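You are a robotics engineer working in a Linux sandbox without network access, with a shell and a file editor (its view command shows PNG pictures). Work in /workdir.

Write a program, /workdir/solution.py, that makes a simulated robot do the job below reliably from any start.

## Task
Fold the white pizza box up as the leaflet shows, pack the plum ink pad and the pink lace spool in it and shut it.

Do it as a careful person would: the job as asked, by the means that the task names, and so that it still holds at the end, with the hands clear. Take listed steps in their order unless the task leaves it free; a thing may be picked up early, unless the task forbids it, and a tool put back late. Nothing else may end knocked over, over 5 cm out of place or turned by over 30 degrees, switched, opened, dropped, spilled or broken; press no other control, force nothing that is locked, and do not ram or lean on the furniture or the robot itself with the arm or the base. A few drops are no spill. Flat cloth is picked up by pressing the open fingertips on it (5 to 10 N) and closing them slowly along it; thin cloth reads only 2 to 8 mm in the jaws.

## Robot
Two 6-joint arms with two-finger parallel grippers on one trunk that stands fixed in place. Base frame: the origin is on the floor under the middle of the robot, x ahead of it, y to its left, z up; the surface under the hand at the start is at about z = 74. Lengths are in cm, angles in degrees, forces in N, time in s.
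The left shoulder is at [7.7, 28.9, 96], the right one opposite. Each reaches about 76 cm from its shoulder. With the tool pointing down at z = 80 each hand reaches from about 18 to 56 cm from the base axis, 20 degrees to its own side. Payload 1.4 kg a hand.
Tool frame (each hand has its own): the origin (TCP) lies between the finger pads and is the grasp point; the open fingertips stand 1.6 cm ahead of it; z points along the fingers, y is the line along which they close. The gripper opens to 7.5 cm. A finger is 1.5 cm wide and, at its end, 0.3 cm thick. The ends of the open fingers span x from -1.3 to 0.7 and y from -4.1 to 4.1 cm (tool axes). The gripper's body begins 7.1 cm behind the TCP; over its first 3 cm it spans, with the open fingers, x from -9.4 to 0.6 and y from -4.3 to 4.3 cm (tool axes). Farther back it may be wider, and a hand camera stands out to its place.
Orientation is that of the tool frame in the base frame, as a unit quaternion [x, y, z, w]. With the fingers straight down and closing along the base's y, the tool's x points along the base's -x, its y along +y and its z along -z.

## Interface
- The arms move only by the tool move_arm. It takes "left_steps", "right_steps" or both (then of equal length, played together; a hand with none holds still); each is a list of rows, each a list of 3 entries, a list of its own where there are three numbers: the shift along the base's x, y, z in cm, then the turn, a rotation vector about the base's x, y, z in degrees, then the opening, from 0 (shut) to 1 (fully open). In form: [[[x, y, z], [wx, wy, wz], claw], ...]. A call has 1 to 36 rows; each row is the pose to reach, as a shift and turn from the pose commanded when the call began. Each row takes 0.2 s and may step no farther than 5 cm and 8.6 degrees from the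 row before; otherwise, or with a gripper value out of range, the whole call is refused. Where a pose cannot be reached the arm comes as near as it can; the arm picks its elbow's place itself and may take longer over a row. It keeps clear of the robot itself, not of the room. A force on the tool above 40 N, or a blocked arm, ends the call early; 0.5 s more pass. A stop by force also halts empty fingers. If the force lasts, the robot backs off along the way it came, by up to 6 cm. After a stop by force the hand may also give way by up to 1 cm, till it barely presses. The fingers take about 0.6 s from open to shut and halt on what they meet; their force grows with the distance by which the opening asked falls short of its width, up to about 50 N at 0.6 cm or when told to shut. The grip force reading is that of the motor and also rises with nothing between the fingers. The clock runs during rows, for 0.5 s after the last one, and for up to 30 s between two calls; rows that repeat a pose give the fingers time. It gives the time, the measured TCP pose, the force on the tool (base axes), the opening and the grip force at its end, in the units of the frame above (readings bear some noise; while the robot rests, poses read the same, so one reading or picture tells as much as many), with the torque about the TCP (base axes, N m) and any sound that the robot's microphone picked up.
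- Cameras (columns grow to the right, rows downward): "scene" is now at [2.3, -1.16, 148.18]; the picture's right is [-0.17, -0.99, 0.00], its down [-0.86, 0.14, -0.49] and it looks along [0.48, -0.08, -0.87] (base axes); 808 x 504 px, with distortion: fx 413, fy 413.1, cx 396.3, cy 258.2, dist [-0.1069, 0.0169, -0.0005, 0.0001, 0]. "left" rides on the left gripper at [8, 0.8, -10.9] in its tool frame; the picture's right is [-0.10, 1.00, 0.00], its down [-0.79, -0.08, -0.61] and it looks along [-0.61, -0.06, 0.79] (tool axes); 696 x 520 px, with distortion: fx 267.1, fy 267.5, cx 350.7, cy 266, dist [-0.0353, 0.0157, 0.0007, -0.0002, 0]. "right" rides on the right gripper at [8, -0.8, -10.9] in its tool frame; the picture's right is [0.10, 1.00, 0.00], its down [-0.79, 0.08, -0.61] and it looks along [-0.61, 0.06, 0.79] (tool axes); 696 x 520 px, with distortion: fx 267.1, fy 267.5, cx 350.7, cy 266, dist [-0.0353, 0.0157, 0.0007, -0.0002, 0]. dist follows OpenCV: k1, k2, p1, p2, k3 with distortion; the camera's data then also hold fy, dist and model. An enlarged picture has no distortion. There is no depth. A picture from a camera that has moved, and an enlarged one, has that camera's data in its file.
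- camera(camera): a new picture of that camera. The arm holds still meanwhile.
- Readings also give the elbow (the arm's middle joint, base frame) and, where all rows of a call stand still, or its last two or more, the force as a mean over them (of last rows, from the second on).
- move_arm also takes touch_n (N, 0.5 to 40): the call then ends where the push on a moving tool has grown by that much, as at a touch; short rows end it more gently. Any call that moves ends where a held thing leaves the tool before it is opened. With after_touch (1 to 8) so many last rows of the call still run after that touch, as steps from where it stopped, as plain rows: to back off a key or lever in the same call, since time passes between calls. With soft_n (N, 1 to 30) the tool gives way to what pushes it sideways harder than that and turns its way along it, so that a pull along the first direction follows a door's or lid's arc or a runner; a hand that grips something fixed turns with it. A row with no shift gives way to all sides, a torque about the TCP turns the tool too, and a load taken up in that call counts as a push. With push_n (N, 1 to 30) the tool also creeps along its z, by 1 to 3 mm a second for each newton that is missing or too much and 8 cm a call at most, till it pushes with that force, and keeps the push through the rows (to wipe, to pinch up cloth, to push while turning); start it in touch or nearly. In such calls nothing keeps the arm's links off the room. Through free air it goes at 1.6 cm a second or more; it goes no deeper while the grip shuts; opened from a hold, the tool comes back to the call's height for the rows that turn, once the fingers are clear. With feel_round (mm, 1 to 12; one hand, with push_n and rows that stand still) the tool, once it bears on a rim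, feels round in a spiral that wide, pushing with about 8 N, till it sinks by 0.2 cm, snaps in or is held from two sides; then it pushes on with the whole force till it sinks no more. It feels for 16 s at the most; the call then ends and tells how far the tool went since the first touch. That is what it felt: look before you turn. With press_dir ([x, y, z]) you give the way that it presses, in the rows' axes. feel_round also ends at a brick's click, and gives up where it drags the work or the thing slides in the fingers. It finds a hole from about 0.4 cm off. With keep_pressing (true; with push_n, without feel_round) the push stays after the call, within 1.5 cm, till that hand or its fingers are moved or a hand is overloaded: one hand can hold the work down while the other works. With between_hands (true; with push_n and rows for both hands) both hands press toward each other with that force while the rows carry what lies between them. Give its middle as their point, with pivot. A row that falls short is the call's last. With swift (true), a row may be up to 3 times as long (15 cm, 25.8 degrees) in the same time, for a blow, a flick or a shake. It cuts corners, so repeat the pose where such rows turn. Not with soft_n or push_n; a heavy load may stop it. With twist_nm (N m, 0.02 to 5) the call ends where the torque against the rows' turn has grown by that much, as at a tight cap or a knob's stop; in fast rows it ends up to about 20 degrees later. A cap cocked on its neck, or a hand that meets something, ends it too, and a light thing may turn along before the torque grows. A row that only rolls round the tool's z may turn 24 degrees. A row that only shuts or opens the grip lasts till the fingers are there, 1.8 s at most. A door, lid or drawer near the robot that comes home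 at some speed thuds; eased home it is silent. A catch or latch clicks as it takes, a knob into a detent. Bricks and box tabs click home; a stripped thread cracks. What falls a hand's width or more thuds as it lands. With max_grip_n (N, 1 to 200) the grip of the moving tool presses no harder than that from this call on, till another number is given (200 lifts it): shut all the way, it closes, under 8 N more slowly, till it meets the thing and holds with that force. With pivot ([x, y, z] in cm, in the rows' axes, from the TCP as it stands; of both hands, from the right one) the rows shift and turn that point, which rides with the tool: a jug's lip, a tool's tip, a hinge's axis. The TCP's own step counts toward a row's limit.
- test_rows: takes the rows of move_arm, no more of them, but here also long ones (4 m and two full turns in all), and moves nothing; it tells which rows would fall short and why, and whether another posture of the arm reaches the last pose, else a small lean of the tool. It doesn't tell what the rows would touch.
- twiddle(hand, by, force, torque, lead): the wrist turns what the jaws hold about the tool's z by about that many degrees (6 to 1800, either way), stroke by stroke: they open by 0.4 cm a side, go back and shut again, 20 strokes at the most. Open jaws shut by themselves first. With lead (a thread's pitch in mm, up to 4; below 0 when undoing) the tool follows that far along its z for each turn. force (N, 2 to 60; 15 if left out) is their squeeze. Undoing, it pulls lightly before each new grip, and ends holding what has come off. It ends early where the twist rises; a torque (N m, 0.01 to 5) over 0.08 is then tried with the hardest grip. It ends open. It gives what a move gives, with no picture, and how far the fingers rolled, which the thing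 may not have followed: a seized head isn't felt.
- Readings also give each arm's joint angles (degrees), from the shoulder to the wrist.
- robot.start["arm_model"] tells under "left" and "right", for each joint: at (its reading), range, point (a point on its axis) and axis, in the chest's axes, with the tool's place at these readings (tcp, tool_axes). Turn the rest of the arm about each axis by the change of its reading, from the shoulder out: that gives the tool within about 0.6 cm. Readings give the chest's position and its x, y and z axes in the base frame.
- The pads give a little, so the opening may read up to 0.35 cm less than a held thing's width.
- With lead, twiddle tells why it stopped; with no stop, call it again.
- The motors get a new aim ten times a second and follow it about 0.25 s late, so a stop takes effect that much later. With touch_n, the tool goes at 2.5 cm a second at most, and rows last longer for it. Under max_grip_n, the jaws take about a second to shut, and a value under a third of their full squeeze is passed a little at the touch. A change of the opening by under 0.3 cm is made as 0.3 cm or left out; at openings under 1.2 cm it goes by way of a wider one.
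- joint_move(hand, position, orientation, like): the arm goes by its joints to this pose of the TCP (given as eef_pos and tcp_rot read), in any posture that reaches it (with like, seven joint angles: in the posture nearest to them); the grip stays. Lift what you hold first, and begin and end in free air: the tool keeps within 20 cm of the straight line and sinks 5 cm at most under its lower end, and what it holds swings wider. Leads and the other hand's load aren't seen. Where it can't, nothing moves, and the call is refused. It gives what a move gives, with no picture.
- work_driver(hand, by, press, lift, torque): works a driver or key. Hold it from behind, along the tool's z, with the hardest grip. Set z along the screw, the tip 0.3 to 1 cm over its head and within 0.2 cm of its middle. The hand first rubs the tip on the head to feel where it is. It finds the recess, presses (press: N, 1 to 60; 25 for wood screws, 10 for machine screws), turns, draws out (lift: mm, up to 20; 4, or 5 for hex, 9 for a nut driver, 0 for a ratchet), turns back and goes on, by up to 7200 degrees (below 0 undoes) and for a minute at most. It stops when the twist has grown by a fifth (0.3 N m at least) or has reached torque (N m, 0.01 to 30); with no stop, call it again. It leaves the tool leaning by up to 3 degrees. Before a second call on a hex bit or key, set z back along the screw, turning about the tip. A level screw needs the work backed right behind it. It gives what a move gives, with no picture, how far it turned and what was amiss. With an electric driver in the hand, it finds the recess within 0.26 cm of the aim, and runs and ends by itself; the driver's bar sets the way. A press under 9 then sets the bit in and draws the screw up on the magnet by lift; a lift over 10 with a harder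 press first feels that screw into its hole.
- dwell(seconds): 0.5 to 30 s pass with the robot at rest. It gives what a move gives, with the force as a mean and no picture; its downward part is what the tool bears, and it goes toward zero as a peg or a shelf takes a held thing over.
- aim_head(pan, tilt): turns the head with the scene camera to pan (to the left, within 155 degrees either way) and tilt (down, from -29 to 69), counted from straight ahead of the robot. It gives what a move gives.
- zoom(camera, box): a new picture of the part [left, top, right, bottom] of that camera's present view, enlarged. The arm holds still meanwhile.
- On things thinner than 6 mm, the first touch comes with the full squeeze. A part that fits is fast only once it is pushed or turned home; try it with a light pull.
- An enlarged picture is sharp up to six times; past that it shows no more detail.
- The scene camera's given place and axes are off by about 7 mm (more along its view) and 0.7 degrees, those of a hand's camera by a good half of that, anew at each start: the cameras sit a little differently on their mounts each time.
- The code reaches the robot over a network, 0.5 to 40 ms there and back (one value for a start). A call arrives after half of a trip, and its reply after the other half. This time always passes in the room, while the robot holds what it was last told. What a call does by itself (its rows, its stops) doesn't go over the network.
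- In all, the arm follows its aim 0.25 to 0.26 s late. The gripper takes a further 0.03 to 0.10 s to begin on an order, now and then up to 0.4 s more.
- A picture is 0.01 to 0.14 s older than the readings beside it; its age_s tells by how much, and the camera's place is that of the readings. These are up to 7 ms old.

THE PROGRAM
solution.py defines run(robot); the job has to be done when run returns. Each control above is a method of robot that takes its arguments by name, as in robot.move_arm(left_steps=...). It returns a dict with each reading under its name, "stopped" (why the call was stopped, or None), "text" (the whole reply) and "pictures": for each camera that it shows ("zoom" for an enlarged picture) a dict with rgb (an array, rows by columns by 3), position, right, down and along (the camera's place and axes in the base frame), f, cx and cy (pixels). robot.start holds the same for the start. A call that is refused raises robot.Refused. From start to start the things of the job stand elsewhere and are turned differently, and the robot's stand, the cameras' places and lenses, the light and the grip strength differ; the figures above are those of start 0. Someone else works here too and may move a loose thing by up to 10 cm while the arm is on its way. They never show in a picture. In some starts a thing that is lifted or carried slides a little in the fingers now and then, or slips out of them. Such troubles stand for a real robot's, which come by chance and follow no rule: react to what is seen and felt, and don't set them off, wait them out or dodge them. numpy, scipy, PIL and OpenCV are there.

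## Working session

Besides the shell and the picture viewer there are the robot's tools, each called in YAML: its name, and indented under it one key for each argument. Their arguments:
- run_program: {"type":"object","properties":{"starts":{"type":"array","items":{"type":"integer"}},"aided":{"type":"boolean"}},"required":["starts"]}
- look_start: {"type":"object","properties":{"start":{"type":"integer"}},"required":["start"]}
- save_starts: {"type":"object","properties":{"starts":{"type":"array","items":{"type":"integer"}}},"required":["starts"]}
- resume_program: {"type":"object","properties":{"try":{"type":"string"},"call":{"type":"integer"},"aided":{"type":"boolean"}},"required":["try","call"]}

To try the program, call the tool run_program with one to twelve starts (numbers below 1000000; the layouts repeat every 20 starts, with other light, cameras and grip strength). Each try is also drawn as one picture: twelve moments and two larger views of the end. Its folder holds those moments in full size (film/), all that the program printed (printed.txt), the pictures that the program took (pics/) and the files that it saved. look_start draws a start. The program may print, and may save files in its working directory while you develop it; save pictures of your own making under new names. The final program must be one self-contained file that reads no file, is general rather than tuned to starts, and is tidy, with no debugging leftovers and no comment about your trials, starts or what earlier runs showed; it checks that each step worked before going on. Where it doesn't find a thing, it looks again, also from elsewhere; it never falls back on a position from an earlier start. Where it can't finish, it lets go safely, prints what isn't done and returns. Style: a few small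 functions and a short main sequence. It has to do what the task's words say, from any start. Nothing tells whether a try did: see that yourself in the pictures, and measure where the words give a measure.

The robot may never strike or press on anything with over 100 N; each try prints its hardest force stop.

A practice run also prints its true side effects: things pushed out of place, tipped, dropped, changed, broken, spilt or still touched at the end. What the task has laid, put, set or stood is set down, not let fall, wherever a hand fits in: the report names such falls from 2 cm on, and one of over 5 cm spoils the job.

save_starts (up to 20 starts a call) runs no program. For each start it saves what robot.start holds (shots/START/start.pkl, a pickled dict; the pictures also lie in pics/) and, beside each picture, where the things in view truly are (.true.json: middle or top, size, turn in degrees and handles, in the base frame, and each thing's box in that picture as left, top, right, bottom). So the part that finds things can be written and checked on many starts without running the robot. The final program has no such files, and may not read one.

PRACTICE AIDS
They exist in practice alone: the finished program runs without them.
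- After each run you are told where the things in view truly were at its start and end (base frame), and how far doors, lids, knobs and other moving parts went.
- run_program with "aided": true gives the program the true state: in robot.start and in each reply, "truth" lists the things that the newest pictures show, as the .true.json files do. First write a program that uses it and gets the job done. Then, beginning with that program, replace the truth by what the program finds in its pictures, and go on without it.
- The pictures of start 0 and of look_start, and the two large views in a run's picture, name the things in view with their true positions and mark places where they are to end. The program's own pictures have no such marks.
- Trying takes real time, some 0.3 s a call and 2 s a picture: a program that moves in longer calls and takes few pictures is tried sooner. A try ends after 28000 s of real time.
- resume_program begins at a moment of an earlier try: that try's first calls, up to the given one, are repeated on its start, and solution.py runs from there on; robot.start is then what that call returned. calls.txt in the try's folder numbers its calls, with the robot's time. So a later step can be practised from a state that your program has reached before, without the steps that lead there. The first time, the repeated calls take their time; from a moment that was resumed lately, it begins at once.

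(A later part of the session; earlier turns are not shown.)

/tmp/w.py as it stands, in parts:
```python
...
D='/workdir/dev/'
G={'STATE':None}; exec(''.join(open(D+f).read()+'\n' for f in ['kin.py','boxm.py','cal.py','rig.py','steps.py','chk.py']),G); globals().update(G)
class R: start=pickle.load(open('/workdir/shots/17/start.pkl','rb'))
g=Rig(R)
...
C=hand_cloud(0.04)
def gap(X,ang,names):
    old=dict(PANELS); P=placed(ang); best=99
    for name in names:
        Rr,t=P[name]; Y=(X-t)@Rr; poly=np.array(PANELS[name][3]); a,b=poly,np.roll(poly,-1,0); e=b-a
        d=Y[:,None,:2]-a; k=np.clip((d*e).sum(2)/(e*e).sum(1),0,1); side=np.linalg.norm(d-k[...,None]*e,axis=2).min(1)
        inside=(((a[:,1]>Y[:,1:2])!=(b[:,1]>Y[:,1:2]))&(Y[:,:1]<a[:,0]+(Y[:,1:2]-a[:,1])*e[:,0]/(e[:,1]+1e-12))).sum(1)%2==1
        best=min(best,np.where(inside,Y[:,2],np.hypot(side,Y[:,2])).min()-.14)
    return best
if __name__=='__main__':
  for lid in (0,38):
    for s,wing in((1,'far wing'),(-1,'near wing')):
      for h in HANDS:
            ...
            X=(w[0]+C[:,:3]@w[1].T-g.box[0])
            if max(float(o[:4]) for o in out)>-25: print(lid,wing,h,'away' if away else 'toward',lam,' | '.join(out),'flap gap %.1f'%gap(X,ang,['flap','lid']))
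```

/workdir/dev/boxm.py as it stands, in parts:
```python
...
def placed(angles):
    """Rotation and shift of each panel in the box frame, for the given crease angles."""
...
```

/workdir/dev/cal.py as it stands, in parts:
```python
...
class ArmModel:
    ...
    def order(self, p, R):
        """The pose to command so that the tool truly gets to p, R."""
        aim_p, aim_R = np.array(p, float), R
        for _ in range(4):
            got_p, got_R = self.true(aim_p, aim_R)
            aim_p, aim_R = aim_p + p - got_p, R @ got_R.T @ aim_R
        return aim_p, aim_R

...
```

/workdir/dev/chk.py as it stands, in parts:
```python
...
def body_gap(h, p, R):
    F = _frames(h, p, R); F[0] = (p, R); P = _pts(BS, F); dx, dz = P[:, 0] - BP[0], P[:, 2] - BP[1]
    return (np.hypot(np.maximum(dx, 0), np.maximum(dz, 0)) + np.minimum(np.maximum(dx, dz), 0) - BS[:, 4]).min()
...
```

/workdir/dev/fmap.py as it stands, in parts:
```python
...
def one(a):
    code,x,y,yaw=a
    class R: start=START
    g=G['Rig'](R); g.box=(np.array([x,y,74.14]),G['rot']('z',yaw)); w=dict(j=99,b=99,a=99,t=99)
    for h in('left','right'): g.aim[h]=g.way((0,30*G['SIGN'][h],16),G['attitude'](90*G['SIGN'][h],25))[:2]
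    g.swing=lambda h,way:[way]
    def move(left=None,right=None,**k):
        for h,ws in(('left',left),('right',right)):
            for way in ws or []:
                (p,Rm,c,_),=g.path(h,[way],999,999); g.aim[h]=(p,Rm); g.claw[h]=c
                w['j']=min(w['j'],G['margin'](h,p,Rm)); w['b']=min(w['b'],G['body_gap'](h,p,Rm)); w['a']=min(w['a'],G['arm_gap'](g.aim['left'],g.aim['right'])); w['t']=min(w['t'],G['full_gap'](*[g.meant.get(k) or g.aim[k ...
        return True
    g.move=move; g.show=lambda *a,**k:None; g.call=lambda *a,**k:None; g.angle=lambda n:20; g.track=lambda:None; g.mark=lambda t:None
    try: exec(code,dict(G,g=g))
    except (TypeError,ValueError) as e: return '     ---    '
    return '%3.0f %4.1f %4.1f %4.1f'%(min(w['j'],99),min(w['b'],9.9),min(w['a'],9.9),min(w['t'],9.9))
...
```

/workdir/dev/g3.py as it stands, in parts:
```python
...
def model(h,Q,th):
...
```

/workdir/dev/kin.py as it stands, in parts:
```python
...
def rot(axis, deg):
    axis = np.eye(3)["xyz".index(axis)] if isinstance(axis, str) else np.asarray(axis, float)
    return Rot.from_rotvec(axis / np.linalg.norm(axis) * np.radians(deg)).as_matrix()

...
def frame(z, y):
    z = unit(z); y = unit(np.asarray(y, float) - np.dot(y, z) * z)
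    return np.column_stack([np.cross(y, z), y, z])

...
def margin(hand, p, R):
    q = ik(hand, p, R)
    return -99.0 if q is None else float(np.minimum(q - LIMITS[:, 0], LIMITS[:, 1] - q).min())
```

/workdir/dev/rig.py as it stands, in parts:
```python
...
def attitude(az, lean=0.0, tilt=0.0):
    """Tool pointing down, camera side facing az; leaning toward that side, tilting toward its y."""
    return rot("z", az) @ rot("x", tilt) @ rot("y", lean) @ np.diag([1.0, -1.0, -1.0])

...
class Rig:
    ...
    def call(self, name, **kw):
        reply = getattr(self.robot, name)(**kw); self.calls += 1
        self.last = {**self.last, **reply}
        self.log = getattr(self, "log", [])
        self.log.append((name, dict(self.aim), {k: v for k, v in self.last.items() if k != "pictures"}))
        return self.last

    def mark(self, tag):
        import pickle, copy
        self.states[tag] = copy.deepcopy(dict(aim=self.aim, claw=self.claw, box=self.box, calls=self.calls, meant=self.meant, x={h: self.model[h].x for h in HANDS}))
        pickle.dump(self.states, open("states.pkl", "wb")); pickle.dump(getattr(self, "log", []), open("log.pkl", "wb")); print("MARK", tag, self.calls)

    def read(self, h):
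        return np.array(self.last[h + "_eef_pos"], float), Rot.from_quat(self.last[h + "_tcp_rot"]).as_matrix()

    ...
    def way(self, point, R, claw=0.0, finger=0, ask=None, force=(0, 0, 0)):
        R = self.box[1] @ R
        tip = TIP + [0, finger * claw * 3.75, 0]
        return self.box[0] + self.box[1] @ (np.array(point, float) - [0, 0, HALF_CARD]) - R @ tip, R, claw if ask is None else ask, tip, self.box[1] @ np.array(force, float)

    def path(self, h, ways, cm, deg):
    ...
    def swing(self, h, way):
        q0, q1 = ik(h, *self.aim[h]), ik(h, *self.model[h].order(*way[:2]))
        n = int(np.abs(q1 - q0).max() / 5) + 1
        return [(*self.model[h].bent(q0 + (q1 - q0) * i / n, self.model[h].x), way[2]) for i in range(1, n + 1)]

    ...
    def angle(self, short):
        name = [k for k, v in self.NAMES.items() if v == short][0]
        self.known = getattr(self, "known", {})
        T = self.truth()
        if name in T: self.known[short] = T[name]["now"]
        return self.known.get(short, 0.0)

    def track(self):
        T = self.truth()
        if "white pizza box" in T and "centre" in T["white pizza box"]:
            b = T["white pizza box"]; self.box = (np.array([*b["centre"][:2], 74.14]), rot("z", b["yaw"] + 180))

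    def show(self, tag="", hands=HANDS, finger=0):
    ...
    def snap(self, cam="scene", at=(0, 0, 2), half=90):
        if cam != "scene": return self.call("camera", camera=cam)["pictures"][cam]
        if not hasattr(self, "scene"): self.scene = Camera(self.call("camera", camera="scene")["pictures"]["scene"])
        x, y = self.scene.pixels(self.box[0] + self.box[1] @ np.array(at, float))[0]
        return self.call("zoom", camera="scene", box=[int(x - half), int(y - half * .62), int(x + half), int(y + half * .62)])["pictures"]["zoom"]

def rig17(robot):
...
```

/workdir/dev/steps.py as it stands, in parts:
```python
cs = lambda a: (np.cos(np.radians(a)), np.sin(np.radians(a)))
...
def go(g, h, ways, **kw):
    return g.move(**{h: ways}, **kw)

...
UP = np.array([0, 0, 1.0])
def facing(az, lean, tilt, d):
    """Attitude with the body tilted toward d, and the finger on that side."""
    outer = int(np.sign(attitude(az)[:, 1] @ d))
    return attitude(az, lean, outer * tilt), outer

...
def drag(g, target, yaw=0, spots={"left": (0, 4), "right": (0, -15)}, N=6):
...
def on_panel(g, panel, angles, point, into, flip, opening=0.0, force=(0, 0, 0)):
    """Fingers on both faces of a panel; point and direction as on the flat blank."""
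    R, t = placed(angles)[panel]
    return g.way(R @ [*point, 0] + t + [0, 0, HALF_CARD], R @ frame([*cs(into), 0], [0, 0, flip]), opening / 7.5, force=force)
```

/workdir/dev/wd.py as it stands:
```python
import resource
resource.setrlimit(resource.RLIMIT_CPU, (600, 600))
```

```bash
cd /workdir; cat > /tmp/w2.py <<'EOF'
exec(open('/tmp/w.py').read().split("if __name__")[0].replace("globals().update(G)","globals().update({k:v for k,v in G.items() if not k.startswith('__')})"))
from multiprocessing import Pool
def job(a):
    s,lam,back,lid,yaw,xy=a; wing='far wing' if s>0 else 'near wing'; h='right'
    g.box=(np.array([*xy,74.14]),rot('z',yaw)); m=[];b=[]
    flip=[f for f in(1,-1) if frame([*cs(90+s*lam),0],[0,0,f])[0,0]*s<0][0]
    for a in np.linspace(30,145,7):
        ang={**base,'back':back,'lid':lid,wing:a}
        w=on_panel(g,wing,ang,(s*(8.22+1.3),-24.0),90+s*lam,flip)
        try: p,Rm=g.model[h].order(*w[:2]); m.append(margin(h,p,Rm)); b.append(body_gap(h,p,Rm))
        except Exception: m.append(-99); b.append(0)
    X=(w[0]+C[:,:3]@w[1].T-g.box[0])@g.box[1]
    return '%3.0f(%3.0f,%3.0f)b%.0f'%(min(m),m[0],m[-1],min(min(b),9)),gap(X,ang,['flap','lid'])
with Pool(2) as P:
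  for back,lid in((40,0),(52,0),(70,0)):
    for yaw in(0,-12,-24):
      for s in(1,-1):
        for lam in(15,25):
          r=P.map(job,[(s,lam,back,lid,yaw,xy) for xy in((38,0),(41,0),(38,7),(41,7))])
          print(back,lid,'yaw',yaw,'far ' if s>0 else 'near',lam,' | '.join(x[0] for x in r),'gap %.1f'%r[0][1])
EOF
timeout 550 python3 /tmp/w2.py
```

```text
40 0 yaw 0 far  15 -12( -6,-12)b9 | -99(-99,-13)b0 |   2(  3,  2)b9 | -99(-99,  1)b0 gap -1.9
40 0 yaw 0 far  25 -99(-99, -3)b0 | -99(-99, -4)b0 | -99(-99,  9)b0 | -99(-99,  8)b0 gap -1.2
40 0 yaw 0 near 15 -15(-15, 29)b5 | -16(-16, 25)b7 |  12( 12, 39)b5 |   7(  7, 35)b7 gap -1.9
40 0 yaw 0 near 25   0(  0, 20)b4 |  -2( -2, 15)b6 |   9(  9, 26)b4 |  14( 14, 22)b6 gap -1.2
40 0 yaw -12 far  15   4( 22,  4)b9 |   3( 16,  3)b9 |  19( 32, 19)b9 |  17( 26, 17)b9 gap -1.9
40 0 yaw -12 far  25   5(  5, 12)b9 |  -5( -5, 11)b9 |  13( 13, 25)b9 |   3(  3, 23)b9 gap -1.2
40 0 yaw -12 near 15   2(  2, 45)b3 |   6(  6, 44)b5 |   7(  7, 45)b3 |  11( 11, 46)b5 gap -1.9
40 0 yaw -12 near 25   2(  2, 35)b3 |   4(  4, 32)b4 |  10( 10, 45)b3 |  13( 13, 41)b4 gap -1.2
40 0 yaw -24 far  15  19( 41, 19)b9 |  21( 38, 21)b9 |  23( 45, 23)b9 |  29( 45, 29)b9 gap -1.9
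40 0 yaw -24 far  25  18( 26, 18)b9 |  21( 21, 24)b9 |  25( 36, 25)b9 |  30( 31, 30)b9 gap -1.2
40 0 yaw -24 near 15   3(  3, 29)b2 |   4(  4, 35)b3 |  14( 14, 29)b2 |  15( 15, 36)b3 gap -1.9
40 0 yaw -24 near 25   9(  9, 39)b2 |   9(  9, 46)b2 |  22( 22, 40)b2 |  22( 22, 48)b2 gap -1.2
52 0 yaw 0 far  15 -99(-99, -6)b0 | -99(-99, -7)b0 | -99(-99,  6)b0 | -99(-99,  4)b0 gap -1.9
52 0 yaw 0 far  25 -99(-99,  1)b0 | -99(-99, -0)b0 | -99(-99, 12)b0 | -99(-99, 10)b0 gap -1.2
52 0 yaw 0 near 15   1(  1, 28)b7 |  -2( -2, 25)b9 |  19( 19, 33)b7 |  14( 14, 29)b9 gap -1.9
52 0 yaw 0 near 25  13( 13, 17)b6 |   8(  8, 13)b8 |  20( 24, 20)b6 |  15( 22, 15)b8 gap -1.2
52 0 yaw -12 far  15  10( 17, 10)b9 |   8( 10,  8)b9 |  22( 22, 22)b9 |  15( 15, 19)b9 gap -1.9
52 0 yaw -12 far  25  -1( -1, 16)b9 | -99(-99, 14)b0 |   1(  1, 27)b9 | -99(-99, 24)b0 gap -1.2
52 0 yaw -12 near 15  17( 17, 40)b6 |  20( 20, 38)b7 |  26( 26, 47)b6 |  29( 29, 44)b7 gap -1.9
52 0 yaw -12 near 25  18( 18, 29)b5 |  20( 20, 26)b6 |  29( 29, 34)b5 |  30( 31, 30)b6 gap -1.2
52 0 yaw -24 far  15  27( 33, 27)b9 |  25( 29, 25)b9 |  39( 40, 39)b9 |  35( 35, 36)b9 gap -1.9
52 0 yaw -24 far  25  18( 18, 33)b9 |  12( 12, 31)b9 |  23( 23, 44)b9 |  17( 17, 41)b9 gap -1.2
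52 0 yaw -24 near 15  21( 21, 42)b4 |  23( 23, 48)b6 |  33( 33, 47)b4 |  35( 35, 53)b6 gap -1.9
52 0 yaw -24 near 25  26( 26, 41)b4 |  27( 27, 38)b5 |  41( 41, 47)b4 |  41( 41, 44)b5 gap -1.2
70 0 yaw 0 far  15 -99(-99,  4)b0 | -99(-99,  2)b0 | -99(-99, 13)b0 | -99(-99, 10)b0 gap -1.9
70 0 yaw 0 far  25 -99(-99,  9)b0 | -99(-99,  6)b0 | -99(-99, 17)b0 | -99(-99, 14)b0 gap -1.2
70 0 yaw 0 near 15  18( 18, 19)b9 |  13( 13, 16)b9 |  18( 28, 18)b9 |  14( 23, 14)b9 gap -1.9
70 0 yaw 0 near 25   8( 26,  8)b7 |   3( 20,  3)b9 |   4( 34,  4)b7 |  -3( 29, -3)b9 gap -1.2
70 0 yaw -12 far  15  -1( -1, 18)b9 | -99(-99, 16)b0 | -99(-99, 27)b0 | -99(-99, 24)b0 gap -1.9
70 0 yaw -12 far  25 -99(-99, 23)b0 | -99(-99, 20)b0 | -99(-99, 32)b0 | -99(-99, 29)b0 gap -1.2
70 0 yaw -12 near 15  26( 41, 26)b8 |  23( 35, 23)b9 |  24( 47, 25)b8 |  21( 42, 22)b9 gap -1.9
70 0 yaw -12 near 25  14( 44, 14)b6 |  10( 42, 10)b8 |  10( 44, 12)b6 |   6( 45,  7)b8 gap -1.2
70 0 yaw -24 far  15  14( 14, 34)b9 |   8(  8, 31)b9 |  11( 14, 42)b9 |   2(  5, 39)b9 gap -1.9
70 0 yaw -24 far  25  -3( -3, 39)b9 | -99(-99, 36)b0 | -99( -8, 41)b0 | -99(-99, 40)b0 gap -1.2
70 0 yaw -24 near 15  30( 44, 32)b7 |  28( 46, 30)b9 |  26( 42, 32)b7 |  24( 42, 29)b9 gap -1.9
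70 0 yaw -24 near 25  18( 39, 21)b6 |  15( 41, 18)b7 |  12( 34, 20)b6 |   9( 36, 16)b7 gap -1.2
```

```bash
cd /workdir
cat >> dev/steps.py <<'EOF'

def hold2(g, h, u, v, lean=20, N=14, az=90, opening=7.5, push=(0, 0)):
    R = attitude(az, lean)
    go(g, h, g.swing(h, g.way((u, v, 10), R, opening / 7.5)) + [g.way((u, v, 1.0), R, opening / 7.5)])
    go(g, h, [g.way((u, v, 0.0), R, opening / 7.5), g.way((u, v, 0.2), R, opening / 7.5, force=(*push, -N))], cm=.4)

def raise_lid(g, N=6):
    h, d, L = "right", np.array([0, -1.0, 0]), 23.48
    def W(a, out=0, up=0, H=0, down=0):
        R, outer = facing(180, 20, np.interp(a, (10, 60), (5, 35)), d)
        c, n = cs(a); T = np.interp(a, (0, 13, 40), (0, 33, 45)) / L if H else 0
        f = -d * H + UP * ((T - H * n) / c - down) if a < 30 else -H * (d * c + UP * n) + T * (UP * c - d * n)
        return g.way(d * (7.9 + (L + out) * c) + UP * ((L + out) * n + up) + R[:, 2] * np.interp(a, (15, 50), (0, 1.3)), R, 6 / 7.5, outer, force=f)
    go(g, h, g.swing(h, W(0, .8, 8)) + [W(0, .8, .8)])
    go(g, h, [W(0, .6, 0), W(0, .6, 0, 0, 4)], cm=.35)
    go(g, h, [W(0, .1, 0, n, 4) for n in np.linspace(1, N, 5)], cm=1); g.show("pre", [h], -1)
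    for part in (np.arange(0, 21, 2), np.arange(24, 57, 4), np.arange(60, 99, 4)):
        go(g, h, [W(a, .1, 0, np.interp(a, (20, 50), (N, 1.5))) for a in part], cm=2); g.show(f"a={part[-1]}", [h], 1)
    g.call("dwell", seconds=6)
    go(g, h, [W(a) for a in np.arange(90, 39, -5)] + [W(42, 0, 0), W(42, 5)], cm=2); g.show("rest", [])

def twist_wing(g, s, top=146, lam=25, a0=15):
    h, wing = "right", "far wing" if s > 0 else "near wing"
    now = {"back": g.angle("back"), "lid": g.angle("lid")}
    def W(a, opening, back=0):
        into = 90 + s * lam
        return on_panel(g, wing, {**now, wing: a}, np.array([s * 10.2, -23.9]) - back * np.array(cs(into)), into, -s, opening)
    go(g, h, g.swing(h, W(a0, 6, 5)) + [W(a0, 6)]); g.show("astride", [h])
    go(g, h, [W(a0, 0)] * 5, max_grip_n=200); g.show(f"grip {g.last['right_grip_force']}", [h])
    for part in np.split(np.linspace(a0, top, 18), 3):
        go(g, h, [W(a, 0) for a in part], deg=8); g.show(f"wing {part[-1]:.0f}", [h])
    g.call("dwell", seconds=7)
    go(g, h, [W(a, 0) for a in np.linspace(top, 90, 8)] + [W(90, 2.5)] * 4 + [W(90, 2.5, 5)], deg=8); g.show("rest", [])
EOF
cat > dev/e31.py <<'EOF'
def run(robot):
    g = rig17(robot); g.expect = {"far": 89, "near": 89, "front": 90, "top": 80, "inner": 100, **{f"{a} {b} ear": 85 for a in ("far", "near") for b in ("front", "back")}}
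    g.track(); drag(g, (41, 6), yaw=-21, spots={"left": (0, 1), "right": (0, -18)}, N=7)
    hold2(g, "left", 0, -1); g.track(); g.show("held", ["left"]); g.mark("heldtray")
    raise_lid(g); g.expect["back"] = 52; g.mark("raised")
    if g.angle("back") < 30: return
    for s in (1, -1):
        g.track(); twist_wing(g, s); g.expect["far wing" if s > 0 else "near wing"] = 88; g.mark("wing%d" % s)
    go(g, "right", g.swing("right", g.way((0, -36, 20), attitude(-120, 25)))); g.snap(at=(0, -8, 6), half=170); g.mark("wings")
EOF
timeout 120 python3 dev/mk.py e31.py 041_start17 rolled; python3 - <<'EOF'
import sys; sys.path.insert(0,'/workdir/dev')
from kin import *
for s in(1,-1):
    a=np.radians(90+s*25); print(s,frame([np.cos(a),np.sin(a),0],[0,0,-s])[:,0])
EOF
```

```text
resume call 117
dry ok, rows 334
hold2:524<run:560 {'TRUE': (2.2, '')}
raise_lid:534<run:561 {'rbody': (1.6, '')}
raise_lid:535<run:561 {'rbody': (1.4, '')}
raise_lid:536<run:561 {'rbody': (1.8, '')}
raise_lid:538<run:561 {'arms': (-0.8, ''), 'TRUE': (-2.0, '')}
raise_lid:540<run:561 {'arms': (-0.8, ''), 'TRUE': (-1.5, '')}
twist_wing:548<run:564 {'rjoint': (-20.7, [12.0, 32.0, 71.0, 85.0, 66.0, -139.0])}
twist_wing:548<run:564 {'rjoint': (-50.5, [13.0, 40.0, 62.0, 92.0, 63.0, -169.0])}
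twist_wing:549<run:564 {'rjoint': (-47.2, [16.0, 38.0, 75.0, 80.0, 62.0, -165.0])}
twist_wing:551<run:564 {'rjoint': (-59.8, [17.0, 38.0, 73.0, 81.0, 69.0, -178.0])}
twist_wing:551<run:564 {'rjoint': (-40.4, [21.0, 36.0, 75.0, 78.0, 81.0, 158.0]), 'TRUE': (1.7, '')}
twist_wing:551<run:564 {'rjoint': (-2.9, [25.0, 26.0, 89.0, 61.0, 95.0, 121.0]), 'TRUE': (0.9, '')}
twist_wing:553<run:564 {'TRUE': (0.9, ''), 'rjoint': (-17.8, [24.0, 30.0, 72.0, 80.0, 90.0, 136.0])}
twist_wing:548<run:564 {'rjoint': (-14.1, [27.0, 26.0, 77.0, 77.0, 92.0, 132.0]), 'TRUE': (2.2, '')}
twist_wing:551<run:564 {'rjoint': (-10.4, [51.0, 4.0, 118.0, 52.0, 102.0, 128.0])}
twist_wing:551<run:564 {'rjoint': (-47.1, [44.0, 12.0, 109.0, 64.0, 86.0, 165.0]), 'arms': (-0.4, ''), 'TRUE': (-0.3, '')}
twist_wing:551<run:564 {'rjoint': (-59.9, [41.0, 13.0, 108.0, 65.0, 76.0, -178.0]), 'arms': (0.6, ''), 'TRUE': (-0.1, '')}
twist_wing:553<run:564 {'rjoint': (-60.5, [41.0, 13.0, 108.0, 65.0, 78.0, 179.0]), 'TRUE': (-0.4, ''), 'arms': (-0.4, '')}
run:565 {'rjoint': (-34.8, [45.0, 8.0, 101.0, 73.0, 89.0, 153.0]), 'TRUE': (2.2, '')}
1 [0.90630779 0.42261826 0.        ]
-1 [-0.90630779  0.42261826  0.        ]
```

```bash
cd /workdir; sed -i 's/into, -s, opening)/into, s, opening)/; s/np.interp(a, (10, 60), (5, 35))/np.interp(a, (10, 70), (5, 45))/; s/R, outer = facing(180, 20, np/R, outer = facing(180, 12, np/' dev/steps.py; sed -i 's/hold2(g, "left", 0, -1)/hold2(g, "left", 0, 1.5, lean=30)/' dev/e31.py; timeout 120 python3 dev/mk.py e31.py 041_start17 rolled
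```

```text
resume call 117
raise_lid:538<run:561 {'TRUE': (1.1, '')}
raise_lid:540<run:561 {'TRUE': (2.3, '')}Traceback (most recent call last):
  File "/workdir/dev/mk.py", line 51, in <module>
    with contextlib.redirect_stdout(io.StringIO()): G['run'](f)
                                                    ~~~~~~~~^^^
  File "/workdir/solution.py", line 564, in run
    g.track(); twist_wing(g, s); g.expect["far wing" if s > 0 else "near wing"] = 88; g.mark("wing%d" % s)
               ~~~~~~~~~~^^^^^^
  File "/workdir/solution.py", line 548, in twist_wing
    go(g, h, g.swing(h, W(a0, 6, 5)) + [W(a0, 6)]); g.show("astride", [h])
             ~~~~~~~^^^^^^^^^^^^^^^^
  File "/workdir/solution.py", line 325, in swing
    q0, q1 = ik(h, *self.aim[h]), ik(h, *self.model[h].order(*way[:2]))
                                         ~~~~~~~~~~~~~~~~~~~^^^^^^^^^^
  File "/workdir/solution.py", line 207, in order
    got_p, got_R = self.true(aim_p, aim_R)
                   ~~~~~~~~~^^^^^^^^^^^^^^
  File "/workdir/solution.py", line 201, in true
    return self.bent(ik(self.hand, p, R), self.x)
           ~~~~~~~~~^^^^^^^^^^^^^^^^^^^^^^^^^^^^^
  File "/workdir/solution.py", line 193, in bent
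    wrist = -np.sin(np.radians(q[1] + q[2] + q[3] - 180))
                               ~^^^
TypeError: 'NoneType' object is not subscriptable
```

```bash
cd /workdir; sed -i 's/g.angle=lambda n:20;/g.expect={"back":52,"lid":0}; g.angle=lambda n:g.expect.get(n,20); g.last=dict(START);/' dev/fmap.py
python3 - <<'EOF'
s=open('/workdir/dev/steps.py').read()
a=s.index('def twist_wing')
s=s[:a]+'''def twist_wing(g, s, top=146, lam=22, a0=32):
    h, wing = "right", "far wing" if s > 0 else "near wing"
    now = {"back": g.angle("back"), "lid": g.angle("lid")}
    def W(a, opening, back=0, flat=0):
        into = 90 + s * lam
        p, *rest = on_panel(g, wing, {**now, wing: a}, np.array([s * 10.2, -23.9]) - back * np.array(cs(into)), into, s, opening)
        return (p - flat * 3 * cs(a)[1] * g.box[1] @ placed(now)["lid"][0][:, 2], *rest)
    go(g, h, g.swing(h, W(a0, 7, 3.5, 1)) + [W(a0, 7, 0, 1)]); g.show("astride", [h])
    go(g, h, [W(a0, 7 * k, 0, k) for k in np.linspace(1, 0, 5)] + [W(a0, 0)] * 2, max_grip_n=200); g.show(f"grip {g.last['right_grip_force']}", [h])
    for part in np.split(np.linspace(a0, top, 18), 3):
        go(g, h, [W(a, 0) for a in part], deg=8); g.show(f"wing {part[-1]:.0f}", [h])
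    g.call("dwell", seconds=7)
    go(g, h, [W(a, 0) for a in np.linspace(top, 90, 8)] + [W(90, 2.5)] * 4 + [W(90, 2.5, 4)], deg=8); g.show("rest", [])
'''
open('/workdir/dev/steps.py','w').write(s)
EOF
export XS="(36,38,40,42)" YS="(-4,2,8)"; for Y in -15 -25 -35; do echo YAW $Y; YAW=$Y timeout 500 python3 dev/fmap.py 'hold2(g,"left",0,1.5,lean=30); twist_wing(g,1)' 'hold2(g,"left",0,1.5,lean=30); twist_wing(g,-1)' 'hold2(g,"left",0,1.5,lean=30); raise_lid(g)' | grep -v x= ; done
```

```text
YAW -15
hold2(g,"left",0,1.5,lean=30); twist_wing(g,1)
y= -4   2  9.9  9.9  8.4 |  -2  9.9  9.9  8.5 |  -9  9.9  9.9  8.6 |      ---    
y=  2   7  9.9  9.9  8.9 |   3  9.9  9.9  9.0 |  -4  9.9  9.9  9.1 |      ---    
y=  8  11  9.9  9.9  9.6 |   6  9.9  9.9  9.7 |  -1  9.9  9.9  9.7 |      ---    
hold2(g,"left",0,1.5,lean=30); twist_wing(g,-1)
y= -4  12  3.0  9.9  9.7 |  12  4.5  9.9  9.7 |  14  4.9  9.9  9.7 |  15  5.8  9.9  9.7
y=  2  19  2.9  9.9  9.7 |  20  4.5  9.9  9.7 |  21  4.9  9.9  9.7 |  22  5.8  9.9  9.7
y=  8  29  2.9  9.8  9.6 |  30  4.5  9.8  9.5 |  31  4.9  9.8  9.5 |  33  5.8  9.8  9.5
hold2(g,"left",0,1.5,lean=30); raise_lid(g)
y= -4  28  0.4  3.0  2.0 |  32  2.4  2.8  2.2 |  36  4.4  2.6  2.3 |  36  6.4  2.4  2.4
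y=  2  27  0.4  2.3  2.4 |  32  2.4  2.2  2.2 |  37  4.4  2.0  2.0 |  37  6.4  1.9  1.9
y=  8  30  0.4  1.6  1.7 |  35  2.4  1.4  1.6 |  39  4.4  1.3  1.5 |  36  6.4  1.2  1.3
YAW -25
hold2(g,"left",0,1.5,lean=30); twist_wing(g,1)
y= -4  15  9.9  9.9  9.2 |  12  9.9  9.9  9.4 |      ---     |      ---    
y=  2  21  9.9  9.9  9.7 |  18  9.9  9.9  9.7 |      ---     |      ---    
y=  8  26  9.9  9.9  9.7 |  23  9.9  9.9  9.7 |      ---     |      ---    
hold2(g,"left",0,1.5,lean=30); twist_wing(g,-1)
y= -4  18  1.1  9.9  9.7 |  17  2.6  9.9  9.6 |      ---     |      ---    
y=  2  28  1.1  9.7  9.5 |  28  2.6  9.7  9.5 |      ---     |      ---    
y=  8  30  1.1  9.6  9.5 |  28  2.6  9.6  9.5 |      ---     |      ---    
hold2(g,"left",0,1.5,lean=30); raise_lid(g)
y= -4  15 -1.7  1.9  2.0 |  20 -1.6  1.7  1.8 |      ---     |      ---    
y=  2  16 -1.7  1.3  1.5 |  21 -1.6  1.2  1.3 |      ---     |      ---    
y=  8  21 -1.7  0.7  1.0 |  25 -1.6  0.7  0.9 |      ---     |      ---    
YAW -35
hold2(g,"left",0,1.5,lean=30); twist_wing(g,1)
y= -4      ---     |      ---     |      ---     |      ---    
y=  2      ---     |      ---     |      ---     |      ---    
y=  8      ---     |      ---     |      ---     |      ---    
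hold2(g,"left",0,1.5,lean=30); twist_wing(g,-1)
y= -4      ---     |      ---     |      ---     |      ---    
y=  2      ---     |      ---     |      ---     |      ---    
y=  8      ---     |      ---     |      ---     |      ---    
hold2(g,"left",0,1.5,lean=30); raise_lid(g)
y= -4      ---     |      ---     |      ---     |      ---    
y=  2      ---     |      ---     |      ---     |      ---    
y=  8      ---     |      ---     |      ---     |      ---    
```

```bash
cd /workdir; cat > /tmp/w3.py <<'EOF'
exec(open('/tmp/w.py').read().split("if __name__")[0].replace("globals().update(G)","globals().update({k:v for k,v in G.items() if not k.startswith('__')})"))
A=(15,30,45,60,75,90,105,120,135,150)
for back in (52,):
  for yaw in(0,-10):
    for s in(1,-1):
      print('back',back,'yaw',yaw,'far' if s>0 else 'near','   '.join('%4d'%a for a in A))
      for lam in(0,10,20,30,40,50):
        wing='far wing' if s>0 else 'near wing'; out=[]
        for a in A:
            m=[]
            for xy in((39,0),(39,7)):
                g.box=(np.array([*xy,74.14]),rot('z',yaw)); ang={**base,'back':back,wing:a}
                w=on_panel(g,wing,ang,(s*10.2,-23.9),90+s*lam,s)
                try: p,Rm=g.model['right'].order(*w[:2]); m.append(margin('right',p,Rm))
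                except Exception: m.append(-99)
            out.append('%3.0f/%3.0f'%tuple(m))
        X=(w[0]+C[:,:3]@w[1].T-g.box[0])@g.box[1]
        print('   lam',lam,'\t',' '.join(out),'gap %.1f'%gap(X,ang,['flap','lid']))
EOF
timeout 550 python3 /tmp/w3.py
```

```text
back 52 yaw 0 far   15     30     45     60     75     90    105    120    135    150
   lam 0 	  21/ 27  22/ 28  24/ 29  26/ 32  29/ 35  32/ 38  25/ 36   9/ 21  -7/  6 -24/-11 gap -2.9
   lam 10 	 -99/-99  -3/-99   5/  6  13/ 15  21/ 23  29/ 31  30/ 39  16/ 27   1/ 13 -15/ -2 gap -2.3
   lam 20 	 -99/-99 -99/-99 -99/-99  -2/-99  13/ 10  25/ 24  35/ 36  22/ 32   8/ 18  -7/  4 gap -1.7
   lam 30 	 -99/-99 -99/-99 -99/-99 -99/-99   3/-99  20/ 15  35/ 32  27/ 36  14/ 23  -0/  9 gap -1.2
   lam 40 	 -99/-99 -99/-99 -99/-99 -99/-99 -99/-99  14/  4  33/ 27  32/ 40  19/ 28   5/ 14 gap -0.7
   lam 50 	 -99/-99 -99/-99 -99/-99 -99/-99 -99/-99   7/-99  30/ 20  36/ 43  23/ 32   8/ 17 gap -0.2
back 52 yaw 0 near   15     30     45     60     75     90    105    120    135    150
   lam 0 	 -37/-13 -17/  4   1/ 20  17/ 35  33/ 45  46/ 49  45/ 53  45/ 54  44/ 53  44/ 52 gap -2.9
   lam 10 	 -24/ -2  -4/ 14  13/ 29  27/ 42  40/ 49  43/ 49  40/ 45  36/ 42  33/ 39  31/ 38 gap -2.3
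   lam 20 	 -11/  7   8/ 23  23/ 35  36/ 45  46/ 49  40/ 42  34/ 36  28/ 30  23/ 26  20/ 24 gap -1.7
   lam 30 	   1/ 13  16/ 25  27/ 37  38/ 49  44/ 43  35/ 34  27/ 26  20/ 19  13/ 14   8/ 10 gap -1.2
   lam 40 	   1/ 12  14/ 26  28/ 40  41/ 49  40/ 37  30/ 26  20/ 17  12/  8   4/  1  -3/ -5 gap -0.7
   lam 50 	  -0/ 14  15/ 29  30/ 44  44/ 43  35/ 30  24/ 18  13/  7   3/ -3  -6/-12 -14/-20 gap -0.2
back 52 yaw -10 far   15     30     45     60     75     90    105    120    135    150
   lam 0 	  37/ 45  38/ 45  39/ 45  40/ 47  42/ 49  44/ 51  37/ 49  22/ 35   6/ 20 -11/  4 gap -2.9
   lam 10 	  18/ 25  20/ 25  23/ 27  27/ 31  33/ 36  39/ 42  41/ 48  28/ 39  14/ 26  -1/ 11 gap -2.3
   lam 20 	  -5/ -0  -1/  1   6/  7  14/ 14  23/ 23  33/ 32  42/ 42  34/ 43  21/ 31   6/ 17 gap -1.7
   lam 30 	 -99/-99 -99/-99 -99/-99  -0/-99  13/  9  26/ 22  39/ 36  39/ 48  26/ 36  12/ 22 gap -1.2
   lam 40 	 -99/-99 -99/-99 -99/-99 -99/-99   2/-99  18/ 11  34/ 28  44/ 45  31/ 41  17/ 27 gap -0.7
   lam 50 	 -99/-99 -99/-99 -99/-99 -99/-99 -14/-99  10/ -3  28/ 19  47/ 38  36/ 46  22/ 31 gap -0.2
back 52 yaw -10 near   15     30     45     60     75     90    105    120    135    150
   lam 0 	  -8/ 12  10/ 26  26/ 30  30/ 34  33/ 38  37/ 41  40/ 44  42/ 46  44/ 47  45/ 46 gap -2.9
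   lam 10 	   6/ 19  19/ 26  25/ 33  32/ 39  38/ 45  43/ 50  48/ 53  45/ 51  44/ 50  43/ 50 gap -2.3
   lam 20 	   9/ 18  18/ 28  27/ 37  35/ 45  43/ 51  44/ 46  39/ 42  35/ 38  32/ 37  30/ 36 gap -1.7
   lam 30 	   8/ 19  19/ 31  29/ 42  39/ 51  44/ 43  37/ 36  31/ 31  26/ 26  22/ 23  19/ 22 gap -1.2
   lam 40 	   9/ 23  21/ 36  33/ 48  45/ 43  38/ 34  30/ 26  23/ 19  16/ 14  11/ 10   7/  8 gap -0.7
   lam 50 	  12/ 28  26/ 42  39/ 46  40/ 34  31/ 24  22/ 16  14/  8   7/  2   1/ -3  -4/ -6 gap -0.2
```

```bash
cd /workdir; python3 - <<'EOF'
s=open('/workdir/dev/steps.py').read()
s=s.replace("def twist_wing(g, s, top=146, lam=22, a0=32):","def twist_wing(g, s, top=146, a0=30):").replace("into = 90 + s * lam\n","into = 90 + (np.interp(a, (60, 135), (6, 32)) if s > 0 else -28)\n")
open('/workdir/dev/steps.py','w').write(s)
EOF
sed -i 's/drag(g, (41, 6), yaw=-21/drag(g, (40, 6), yaw=-14/; s/hold2(g, "left", 0, 1.5, lean=30)/hold2(g, "left", 0, 2.5, lean=33, az=105)/' dev/e31.py;  timeout 120 python3 dev/mk.py e31.py 041_start17 rolled
```

```text
resume call 117
dry ok, rows 280
hold2:525<run:561 {'lbox': (0.5, 'top/1')}
twist_wing:554<run:565 {'rjoint': (6.8, [30.0, 44.0, 51.0, 81.0, 84.0, -45.0])}
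twist_wing:554<run:565 {'rjoint': (8.0, [52.0, 31.0, 74.0, 80.0, 91.0, -24.0])}
```

```bash
cd /workdir; sed -i 's/hold2(g, "left", 0, 2.5, lean=33, az=105)/hold2(g, "left", 0, 1.3, lean=30, az=100)/' dev/e31.py;  timeout 120 python3 dev/mk.py e31.py 041_start17 rolled
```

```text
resume call 117
dry ok, rows 281
hold2:524<run:561 {'TRUE': (2.8, '')}
raise_lid:538<run:562 {'TRUE': (2.5, '')}
twist_wing:554<run:565 {'rjoint': (6.8, [30.0, 44.0, 51.0, 81.0, 84.0, -45.0])}
twist_wing:549<run:565 {'TRUE': (1.7, '')}
twist_wing:552<run:565 {'TRUE': (1.6, '')}
twist_wing:552<run:565 {'TRUE': (2.0, '')}
twist_wing:554<run:565 {'TRUE': (1.6, ''), 'rjoint': (8.0, [52.0, 31.0, 74.0, 80.0, 91.0, -24.0])}
```

resume_program:
  try: "041_start17"
  call: 117
  aided: true

```text
start 17: the program ran to its end; ended at 374 s after 14 calls; force stops 0; side effects: kit box is still touched; picture: runs/042_start17/film.png
truly, at the start (base frame, cm): white pizza box middle [36.2, 5.1, 74.1], turned 178.0 degrees; plum ink pad middle [47.3, 34.3, 74.8], turned -69.0 degrees; white pizza box inside top [36.2, 4.9, 74.3], turned 178.0 degrees; pink lace spool middle [47.8, -30.7, 74.9], turned -83.0 degrees; white pizza box wall top middle [36.7, 18.2, 74.1], turned to -0.0 degrees (shut 90.0, open 0.0); white pizza box front wall middle [36.6, 15.4, 74.1], turned to -0.0 degrees (shut 90.0, open 0.0); white pizza box inner wall middle [36.8, 20.9, 74.1], turned to 0.0 degrees (shut 90.0, open 0.0); white pizza box lid middle [35.5, -15.0, 74.1], turned to 0.0 degrees (shut 90.0, open 0.0); white pizza box back wall middle [35.8, -5.2, 74.1], turned to -0.0 degrees (shut 90.0, open 0.0); white pizza box right lid wing middle [25.4, -14.9, 74.1], turned to 0.0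 degrees (shut 90.0, open 0.0); white pizza box right back ear middle [24.8, -4.8, 74.1], turned to 0.0 degrees (shut 90.0, open 0.0); white pizza box right front ear middle [25.5, 16.0, 74.1], turned to -0.0 degrees (shut 90.0, open 0.0); white pizza box left front ear middle [47.6, 15.2, 74.1], turned to -0.0 degrees (shut 90.0, open 0.0); white pizza box lid flap middle [35.1, -24.3, 74.1], turned to 0.0 degrees (shut 90.0, open 0.0); white pizza box left lid wing middle [45.5, -15.7, 74.1], turned to 0.0 degrees (shut 90.0, open 0.0); white pizza box left back ear middle [46.9, -5.6, 74.1], turned to 0.0 degrees (shut 90.0, open 0.0)
truly, at the end (base frame, cm): white pizza box middle [39.7, 6.9, 74.1], turned 177.0 degrees; plum ink pad middle [47.3, 34.3, 74.8], turned -69.0 degrees; white pizza box inside top [39.7, 6.7, 74.3], turned 177.0 degrees; pink lace spool middle [47.8, -30.7, 74.9], turned -83.0 degrees; white pizza box inner wall middle [40.1, 14.1, 76.7], turned to 99.5 degrees (shut 90.0, open 0.0); white pizza box front wall middle [40.2, 14.8, 76.6], turned to 89.5 degrees (shut 90.0, open 0.0); white pizza box wall top middle [40.2, 14.5, 79.0], turned to 79.5 degrees (shut 90.0, open 0.0); white pizza box right front ear middle [34.4, 14.8, 76.6], turned to 89.6 degrees (shut 90.0, open 0.0); white pizza box right side middle [31.0, 7.4, 76.6], turned to 88.7 degrees (shut 90.0, open 0.0); white pizza box left side middle [48.4, 6.4, 76.6], turned to 88.8 degrees (shut 90.0, open 0.0); white pizza box right back ear middle [33.3, -0.7, 76.6], turned to 82.7 degrees (shut 90.0, open 0.0); white pizza box left back ear middle [45.3, -1.4, 76.6], turned to 82.3 degrees (shut 90.0, open 0.0); white pizza box back wall middle [39.1, -3.4, 74.1],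 turned to -0.0 degrees (shut 90.0, open 0.0); white pizza box lid flap middle [38.1, -22.2, 77.3], turned to 1.2 degrees (shut 90.0, open 0.0); white pizza box lid middle [38.6, -13.1, 75.5], turned to 10.9 degrees (shut 90.0, open 0.0); white pizza box left lid wing middle [48.6, -13.9, 75.6], turned to 0.1 degrees (shut 90.0, open 0.0)
truly, parts that move: white pizza box wall top turns from 90 (shut) to 0 (open) degrees: -0 at the start, -0 to 90.8 on the way, 79.5 at the end; white pizza box front wall turns from 90 (shut) to 0 (open) degrees: -0 at the start, -0 to 90.1 on the way, 89.5 at the end; white pizza box inner wall turns from 90 (shut) to 0 (open) degrees: 0 at the start, 0 to 101.1 on the way, 99.5 at the end; white pizza box lid turns from 90 (shut) to 0 (open) degrees: 0 at the start, 0 to 11.5 on the way, 10.9 at the end; white pizza box back wall turns from 90 (shut) to 0 (open) degrees: -0 at the start, -0 to 8.8 on the way, -0 at the end; white pizza box right lid wing turns from 90 (shut) to 0 (open) degrees: 0 at the start, 0 to 0.1 on the way, 0.1 at the end; white pizza box right back ear turns from 90 (shut) to 0 (open) degrees: 0 at the start, 0 to 82.7 on the way, 82.7 at the end; white pizza box right front ear turns from 90 (shut) to 0 (open) degrees: -0 at the start, -0 to 89.7 on the way, 89.6 at the end
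down#119 L[0.06 0.85 0.27] f[0.1 0. -7.8]|11 w0.0 R[-0.16 -18.13 0.32] f[0.7 0.9 -10.8]|19 w0.0 box[0. 0. -0.] -1 t0 far=89 near=89 nFe=90 fBe=82 nBe=83 front=90 top=80 inner=100
dragged#120 L[-0.13 0.42 0.23] f[1.4 -2.5 -12. ]|12 w0.0 R[-1.78 -18.43 0.41] f[-5. -1.2 0.9]|6 w0.0 box[-0.2 -0.3 -0. ] -3 t0 
box [39.8   6.8  74.14] -3.0000000000000315
held#123 L[-0. 1.12 0.24] f[-0.2 0.6 -13.9]|15 w7.5 box[0. 0. -0.] -3 t0 
MARK heldtray 123
pre#126 R[-0.32 -32.19 0.07] f[0.9 7.4 -6. ]|16 w6.0 box[0. 0. -0.] -3 t0 
a=20#127 R[-0.26 -24.12 8.68] f[0.5 3.1 7.7]|4 w6.0 box[-0.1 0.1 -0. ] -3 t0 back=9 lid=12 flap=2
a=56#128 R[0.15 -15.47 22.05] f[0.9 2.9 -0.5]|2 w6.0 box[-0.1 0.1 -0. ] -3 t0 back=0
a=96#129 R[-0.15 -0.63 26.06] f[0.8 1. 0.1]|6 w6.0 box[-0.1 0.1 -0. ] -3 t0 
rest#131 box[-0.1 0.1 -0. ] -3 t0 
MARK raised 131
```

```bash
cd /workdir
cat > dev/e32.py <<'EOF'
def run(robot):
    g = rig17(robot); g.expect = {"far": 89, "near": 89, "front": 90, "top": 80, "inner": 100, "lid": 11, **{f"{a} {b} ear": 85 for a in ("far", "near") for b in ("front", "back")}}
    g.track(); h, d = "right", np.array([0, -1.0, 0])
    def W(a, r=17.2, under=0.0, opening=6):
        R, outer = facing(180, 12, np.interp(a, (10, 60, 90), (40, 35, 15)), d); c, n = cs(a)
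        edge = d * (12.7 + 18.68 * c) + UP * 18.68 * n
        return g.way(edge + R[:, 2] * 1.8 + under * (d * n - UP * c) + d * (r - 17.2), R, opening / 7.5, outer)
    go(g, h, g.swing(h, W(30, 21)) + [W(11, 21, .3), W(11, 17.2, .3)]); g.show("under", [h], 1)
    g.expect["lid"] = 90
    for part in (np.arange(15, 41, 5), np.arange(45, 66, 5), np.arange(70, 96, 5)):
        go(g, h, [W(a, under=-.3) for a in part], cm=2); g.show(f"a={part[-1]}", [h], 1)
    go(g, h, [W(90, 19.7)]); g.show("rest", []); g.mark("lidup")
    lid = g.angle("lid"); g.track()
    def G(back, rise, opening, out=0, up=0):
        return on_panel(g, "flap", {"back": back, "lid": rise - back}, (0, -28.9 - out), 90 - 12, 1 if frame([*cs(78), 0], [0, 0, 1])[0, 0] < 0 else -1, opening, (0, 0, up))
    go(g, h, [G(0, lid, 5)]); go(g, h, [G(0, lid, 0)] * 5); g.show("grip", [h])
    for part in ((0, 10, 20, 30), (40, 50, 60), (70, 80, 92)):
        go(g, h, [G(b, np.interp(b, (0, 90), (lid, 80)), 0, up=8 * cs(b)[0]) for b in part], cm=1); g.show(f"b={part[-1]}", [h])
    g.call("dwell", seconds=7); g.mark("backup")
    go(g, h, [G(b, 80, 0) for b in (80, 70, 60)] + [G(60, 80, 6)] * 5); g.show("rest", [])
    g.call("dwell", seconds=3); g.show("rest", []); g.mark("raised")
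EOF
timeout 120 python3 dev/mk.py e32.py 042_start17 raised
```

```text
resume call 131
dry ok, rows 55
```

resume_program:
  try: "042_start17"
  call: 131
  aided: true

```text
start 17: the program ran to its end; ended at 405 s after 13 calls; force stops 0; side effects: kit box is still touched; kit box flap is still touched; picture: runs/043_start17/film.png
truly, at the start (base frame, cm): white pizza box middle [36.2, 5.1, 74.1], turned 178.0 degrees; plum ink pad middle [47.3, 34.3, 74.8], turned -69.0 degrees; white pizza box inside top [36.2, 4.9, 74.3], turned 178.0 degrees; pink lace spool middle [47.8, -30.7, 74.9], turned -83.0 degrees; white pizza box wall top middle [36.7, 18.2, 74.1], turned to -0.0 degrees (shut 90.0, open 0.0); white pizza box front wall middle [36.6, 15.4, 74.1], turned to -0.0 degrees (shut 90.0, open 0.0); white pizza box inner wall middle [36.8, 20.9, 74.1], turned to 0.0 degrees (shut 90.0, open 0.0); white pizza box lid middle [35.5, -15.0, 74.1], turned to 0.0 degrees (shut 90.0, open 0.0); white pizza box back wall middle [35.8, -5.2, 74.1], turned to -0.0 degrees (shut 90.0, open 0.0); white pizza box right lid wing middle [25.4, -14.9, 74.1], turned to 0.0 degrees (shut 90.0, open 0.0); white pizza box right back ear middle [24.8, -4.8, 74.1], turned to 0.0 degrees (shut 90.0, open 0.0); white pizza box right front ear middle [25.5, 16.0, 74.1], turned to -0.0 degrees (shut 90.0, open 0.0); white pizza box left front ear middle [47.6, 15.2, 74.1], turned to -0.0 degrees (shut 90.0, open 0.0); white pizza box lid flap middle [35.1, -24.3, 74.1], turned to 0.0 degrees (shut 90.0, open 0.0); white pizza box left lid wing middle [45.5, -15.7, 74.1], turned to 0.0 degrees (shut 90.0, open 0.0); white pizza box left back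 ear middle [46.9, -5.6, 74.1], turned to 0.0 degrees (shut 90.0, open 0.0)
truly, at the end (base frame, cm): white pizza box middle [39.6, 6.8, 74.1], turned 176.0 degrees; plum ink pad middle [47.3, 34.3, 74.8], turned -69.0 degrees; white pizza box inside top [39.6, 6.6, 74.3], turned 176.0 degrees; pink lace spool middle [47.8, -30.7, 74.9], turned -83.0 degrees; white pizza box lid flap middle [38.6, -9.1, 93.2], turned to -0.4 degrees (shut 90.0, open 0.0); white pizza box inner wall middle [40.1, 14.0, 76.7], turned to 99.5 degrees (shut 90.0, open 0.0); white pizza box front wall middle [40.1, 14.7, 76.6], turned to 89.5 degrees (shut 90.0, open 0.0); white pizza box wall top middle [40.1, 14.4, 79.0], turned to 79.5 degrees (shut 90.0, open 0.0); white pizza box right front ear middle [34.3, 14.8, 76.6], turned to 89.6 degrees (shut 90.0, open 0.0); white pizza box right side middle [30.9, 7.4, 76.6], turned to 88.7 degrees (shut 90.0, open 0.0); white pizza box left side middle [48.3, 6.3, 76.6], turned to 88.7 degrees (shut 90.0, open 0.0); white pizza box right back ear middle [33.1, -0.6, 76.6], turned to 83.6 degrees (shut 90.0, open 0.0); white pizza box left back ear middle [45.1, -1.4, 76.6], turned to 83.6 degrees (shut 90.0, open 0.0); white pizza box lid middle [38.7, -6.8, 84.1], turned to 41.1 degrees (shut 90.0, open 0.0); white pizza box back wall middle [39.0, -3.1, 75.5], turned to 34.9 degrees (shut 90.0, open 0.0); white pizza box left lid wing middle [48.7, -7.5, 84.4], turned to 0.1 degrees (shut 90.0, open 0.0)
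truly, parts that move: white pizza box wall top turns from 90 (shut) to 0 (open) degrees: -0 at the start, -0 to 79.5 on the way, 79.5 at the end; white pizza box front wall turns from 90 (shut) to 0 (open) degrees: -0 at the start, -0 to 89.5 on the way, 89.5 at the end; white pizza box inner wall turns from 90 (shut) to 0 (open) degrees: 0 at the start, 0 to 99.5 on the way, 99.5 at the end; white pizza box lid turns from 90 (shut) to 0 (open) degrees: 0 at the start, 0 to 85 on the way, 41.1 at the end; white pizza box back wall turns from 90 (shut) to 0 (open) degrees: -0 at the start, -0 to 58.4 on the way, 34.9 at the end; white pizza box right lid wing turns from 90 (shut) to 0 (open) degrees: 0 at the start, 0 to 0.1 on the way, 0.1 at the end; white pizza box right back ear turns from 90 (shut) to 0 (open) degrees: 0 at the start, 0 to 86.8 on the way, 83.6 at the end; white pizza box right front ear turns from 90 (shut) to 0 (open) degrees: -0 at the start, -0 to 89.6 on the way, 89.6 at the end
under#132 R[0.38 -25.64 5.5 ] f[1.1 1.6 -0.4]|4 w6.0 box[0. 0. -0.] -3 t0 far=89 near=89 fFe=90 fBe=82 nBe=83 front=90 top=80 inner=100 lid=11
a=40#133 R[0.38 -21.5 13.98] f[0.7 2.5 -0.4]|3 w6.0 box[0. 0. -0.] -3 t0 back=5 lid=32
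a=65#134 R[0.24 -14.79 18.18] f[0.1 0.3 1.3]|4 w6.0 box[0. 0. -0.] -3 t0 back=13 lid=50
a=95#135 R[0.21 -5.1 17.98] f[0.1 -0.1 1.8]|7 w6.0 box[0. 0. -0.] -3 t0 lid=85
rest#136 box[0. 0. -0.] -3 t0 back=8 lid=72
MARK lidup 136
grip#138 R[-0.33 -18.05 15.11] f[0.3 -0.8 4.7]|1 w0.2 box[0. 0. -0.] -3 t0 back=5 lid=65 flap=3
b=30#139 R[-0.28 -15.92 18.03] f[0.6 -3.1 10.1]|10 w0.2 box[0. 0. 0.1] -3 t0 fBe=84 nBe=84 back=38 lid=37 flap=-2
b=60#140 R[-0.41 -13.86 19.37] f[0.4 -3.4 13.2]|11 w0.2 box[0. -0.1 0.2] -4 t1 fBe=86 nBe=86 back=52 lid=26
b=92#141 R[-0.45 -11.47 19.91] f[0.4 -0.7 9.4]|11 w0.2 box[-0.1 -0.1 0.2] -4 t1 back=58 lid=28 flap=-5
MARK backup 142
rest#143 box[-0.1 -0.1 -0. ] -4 t0 fBe=84 nBe=84 back=35 lid=41 flap=-0
rest#144 box[-0.1 -0.1 -0. ] -4 t0 
MARK raised 144
```

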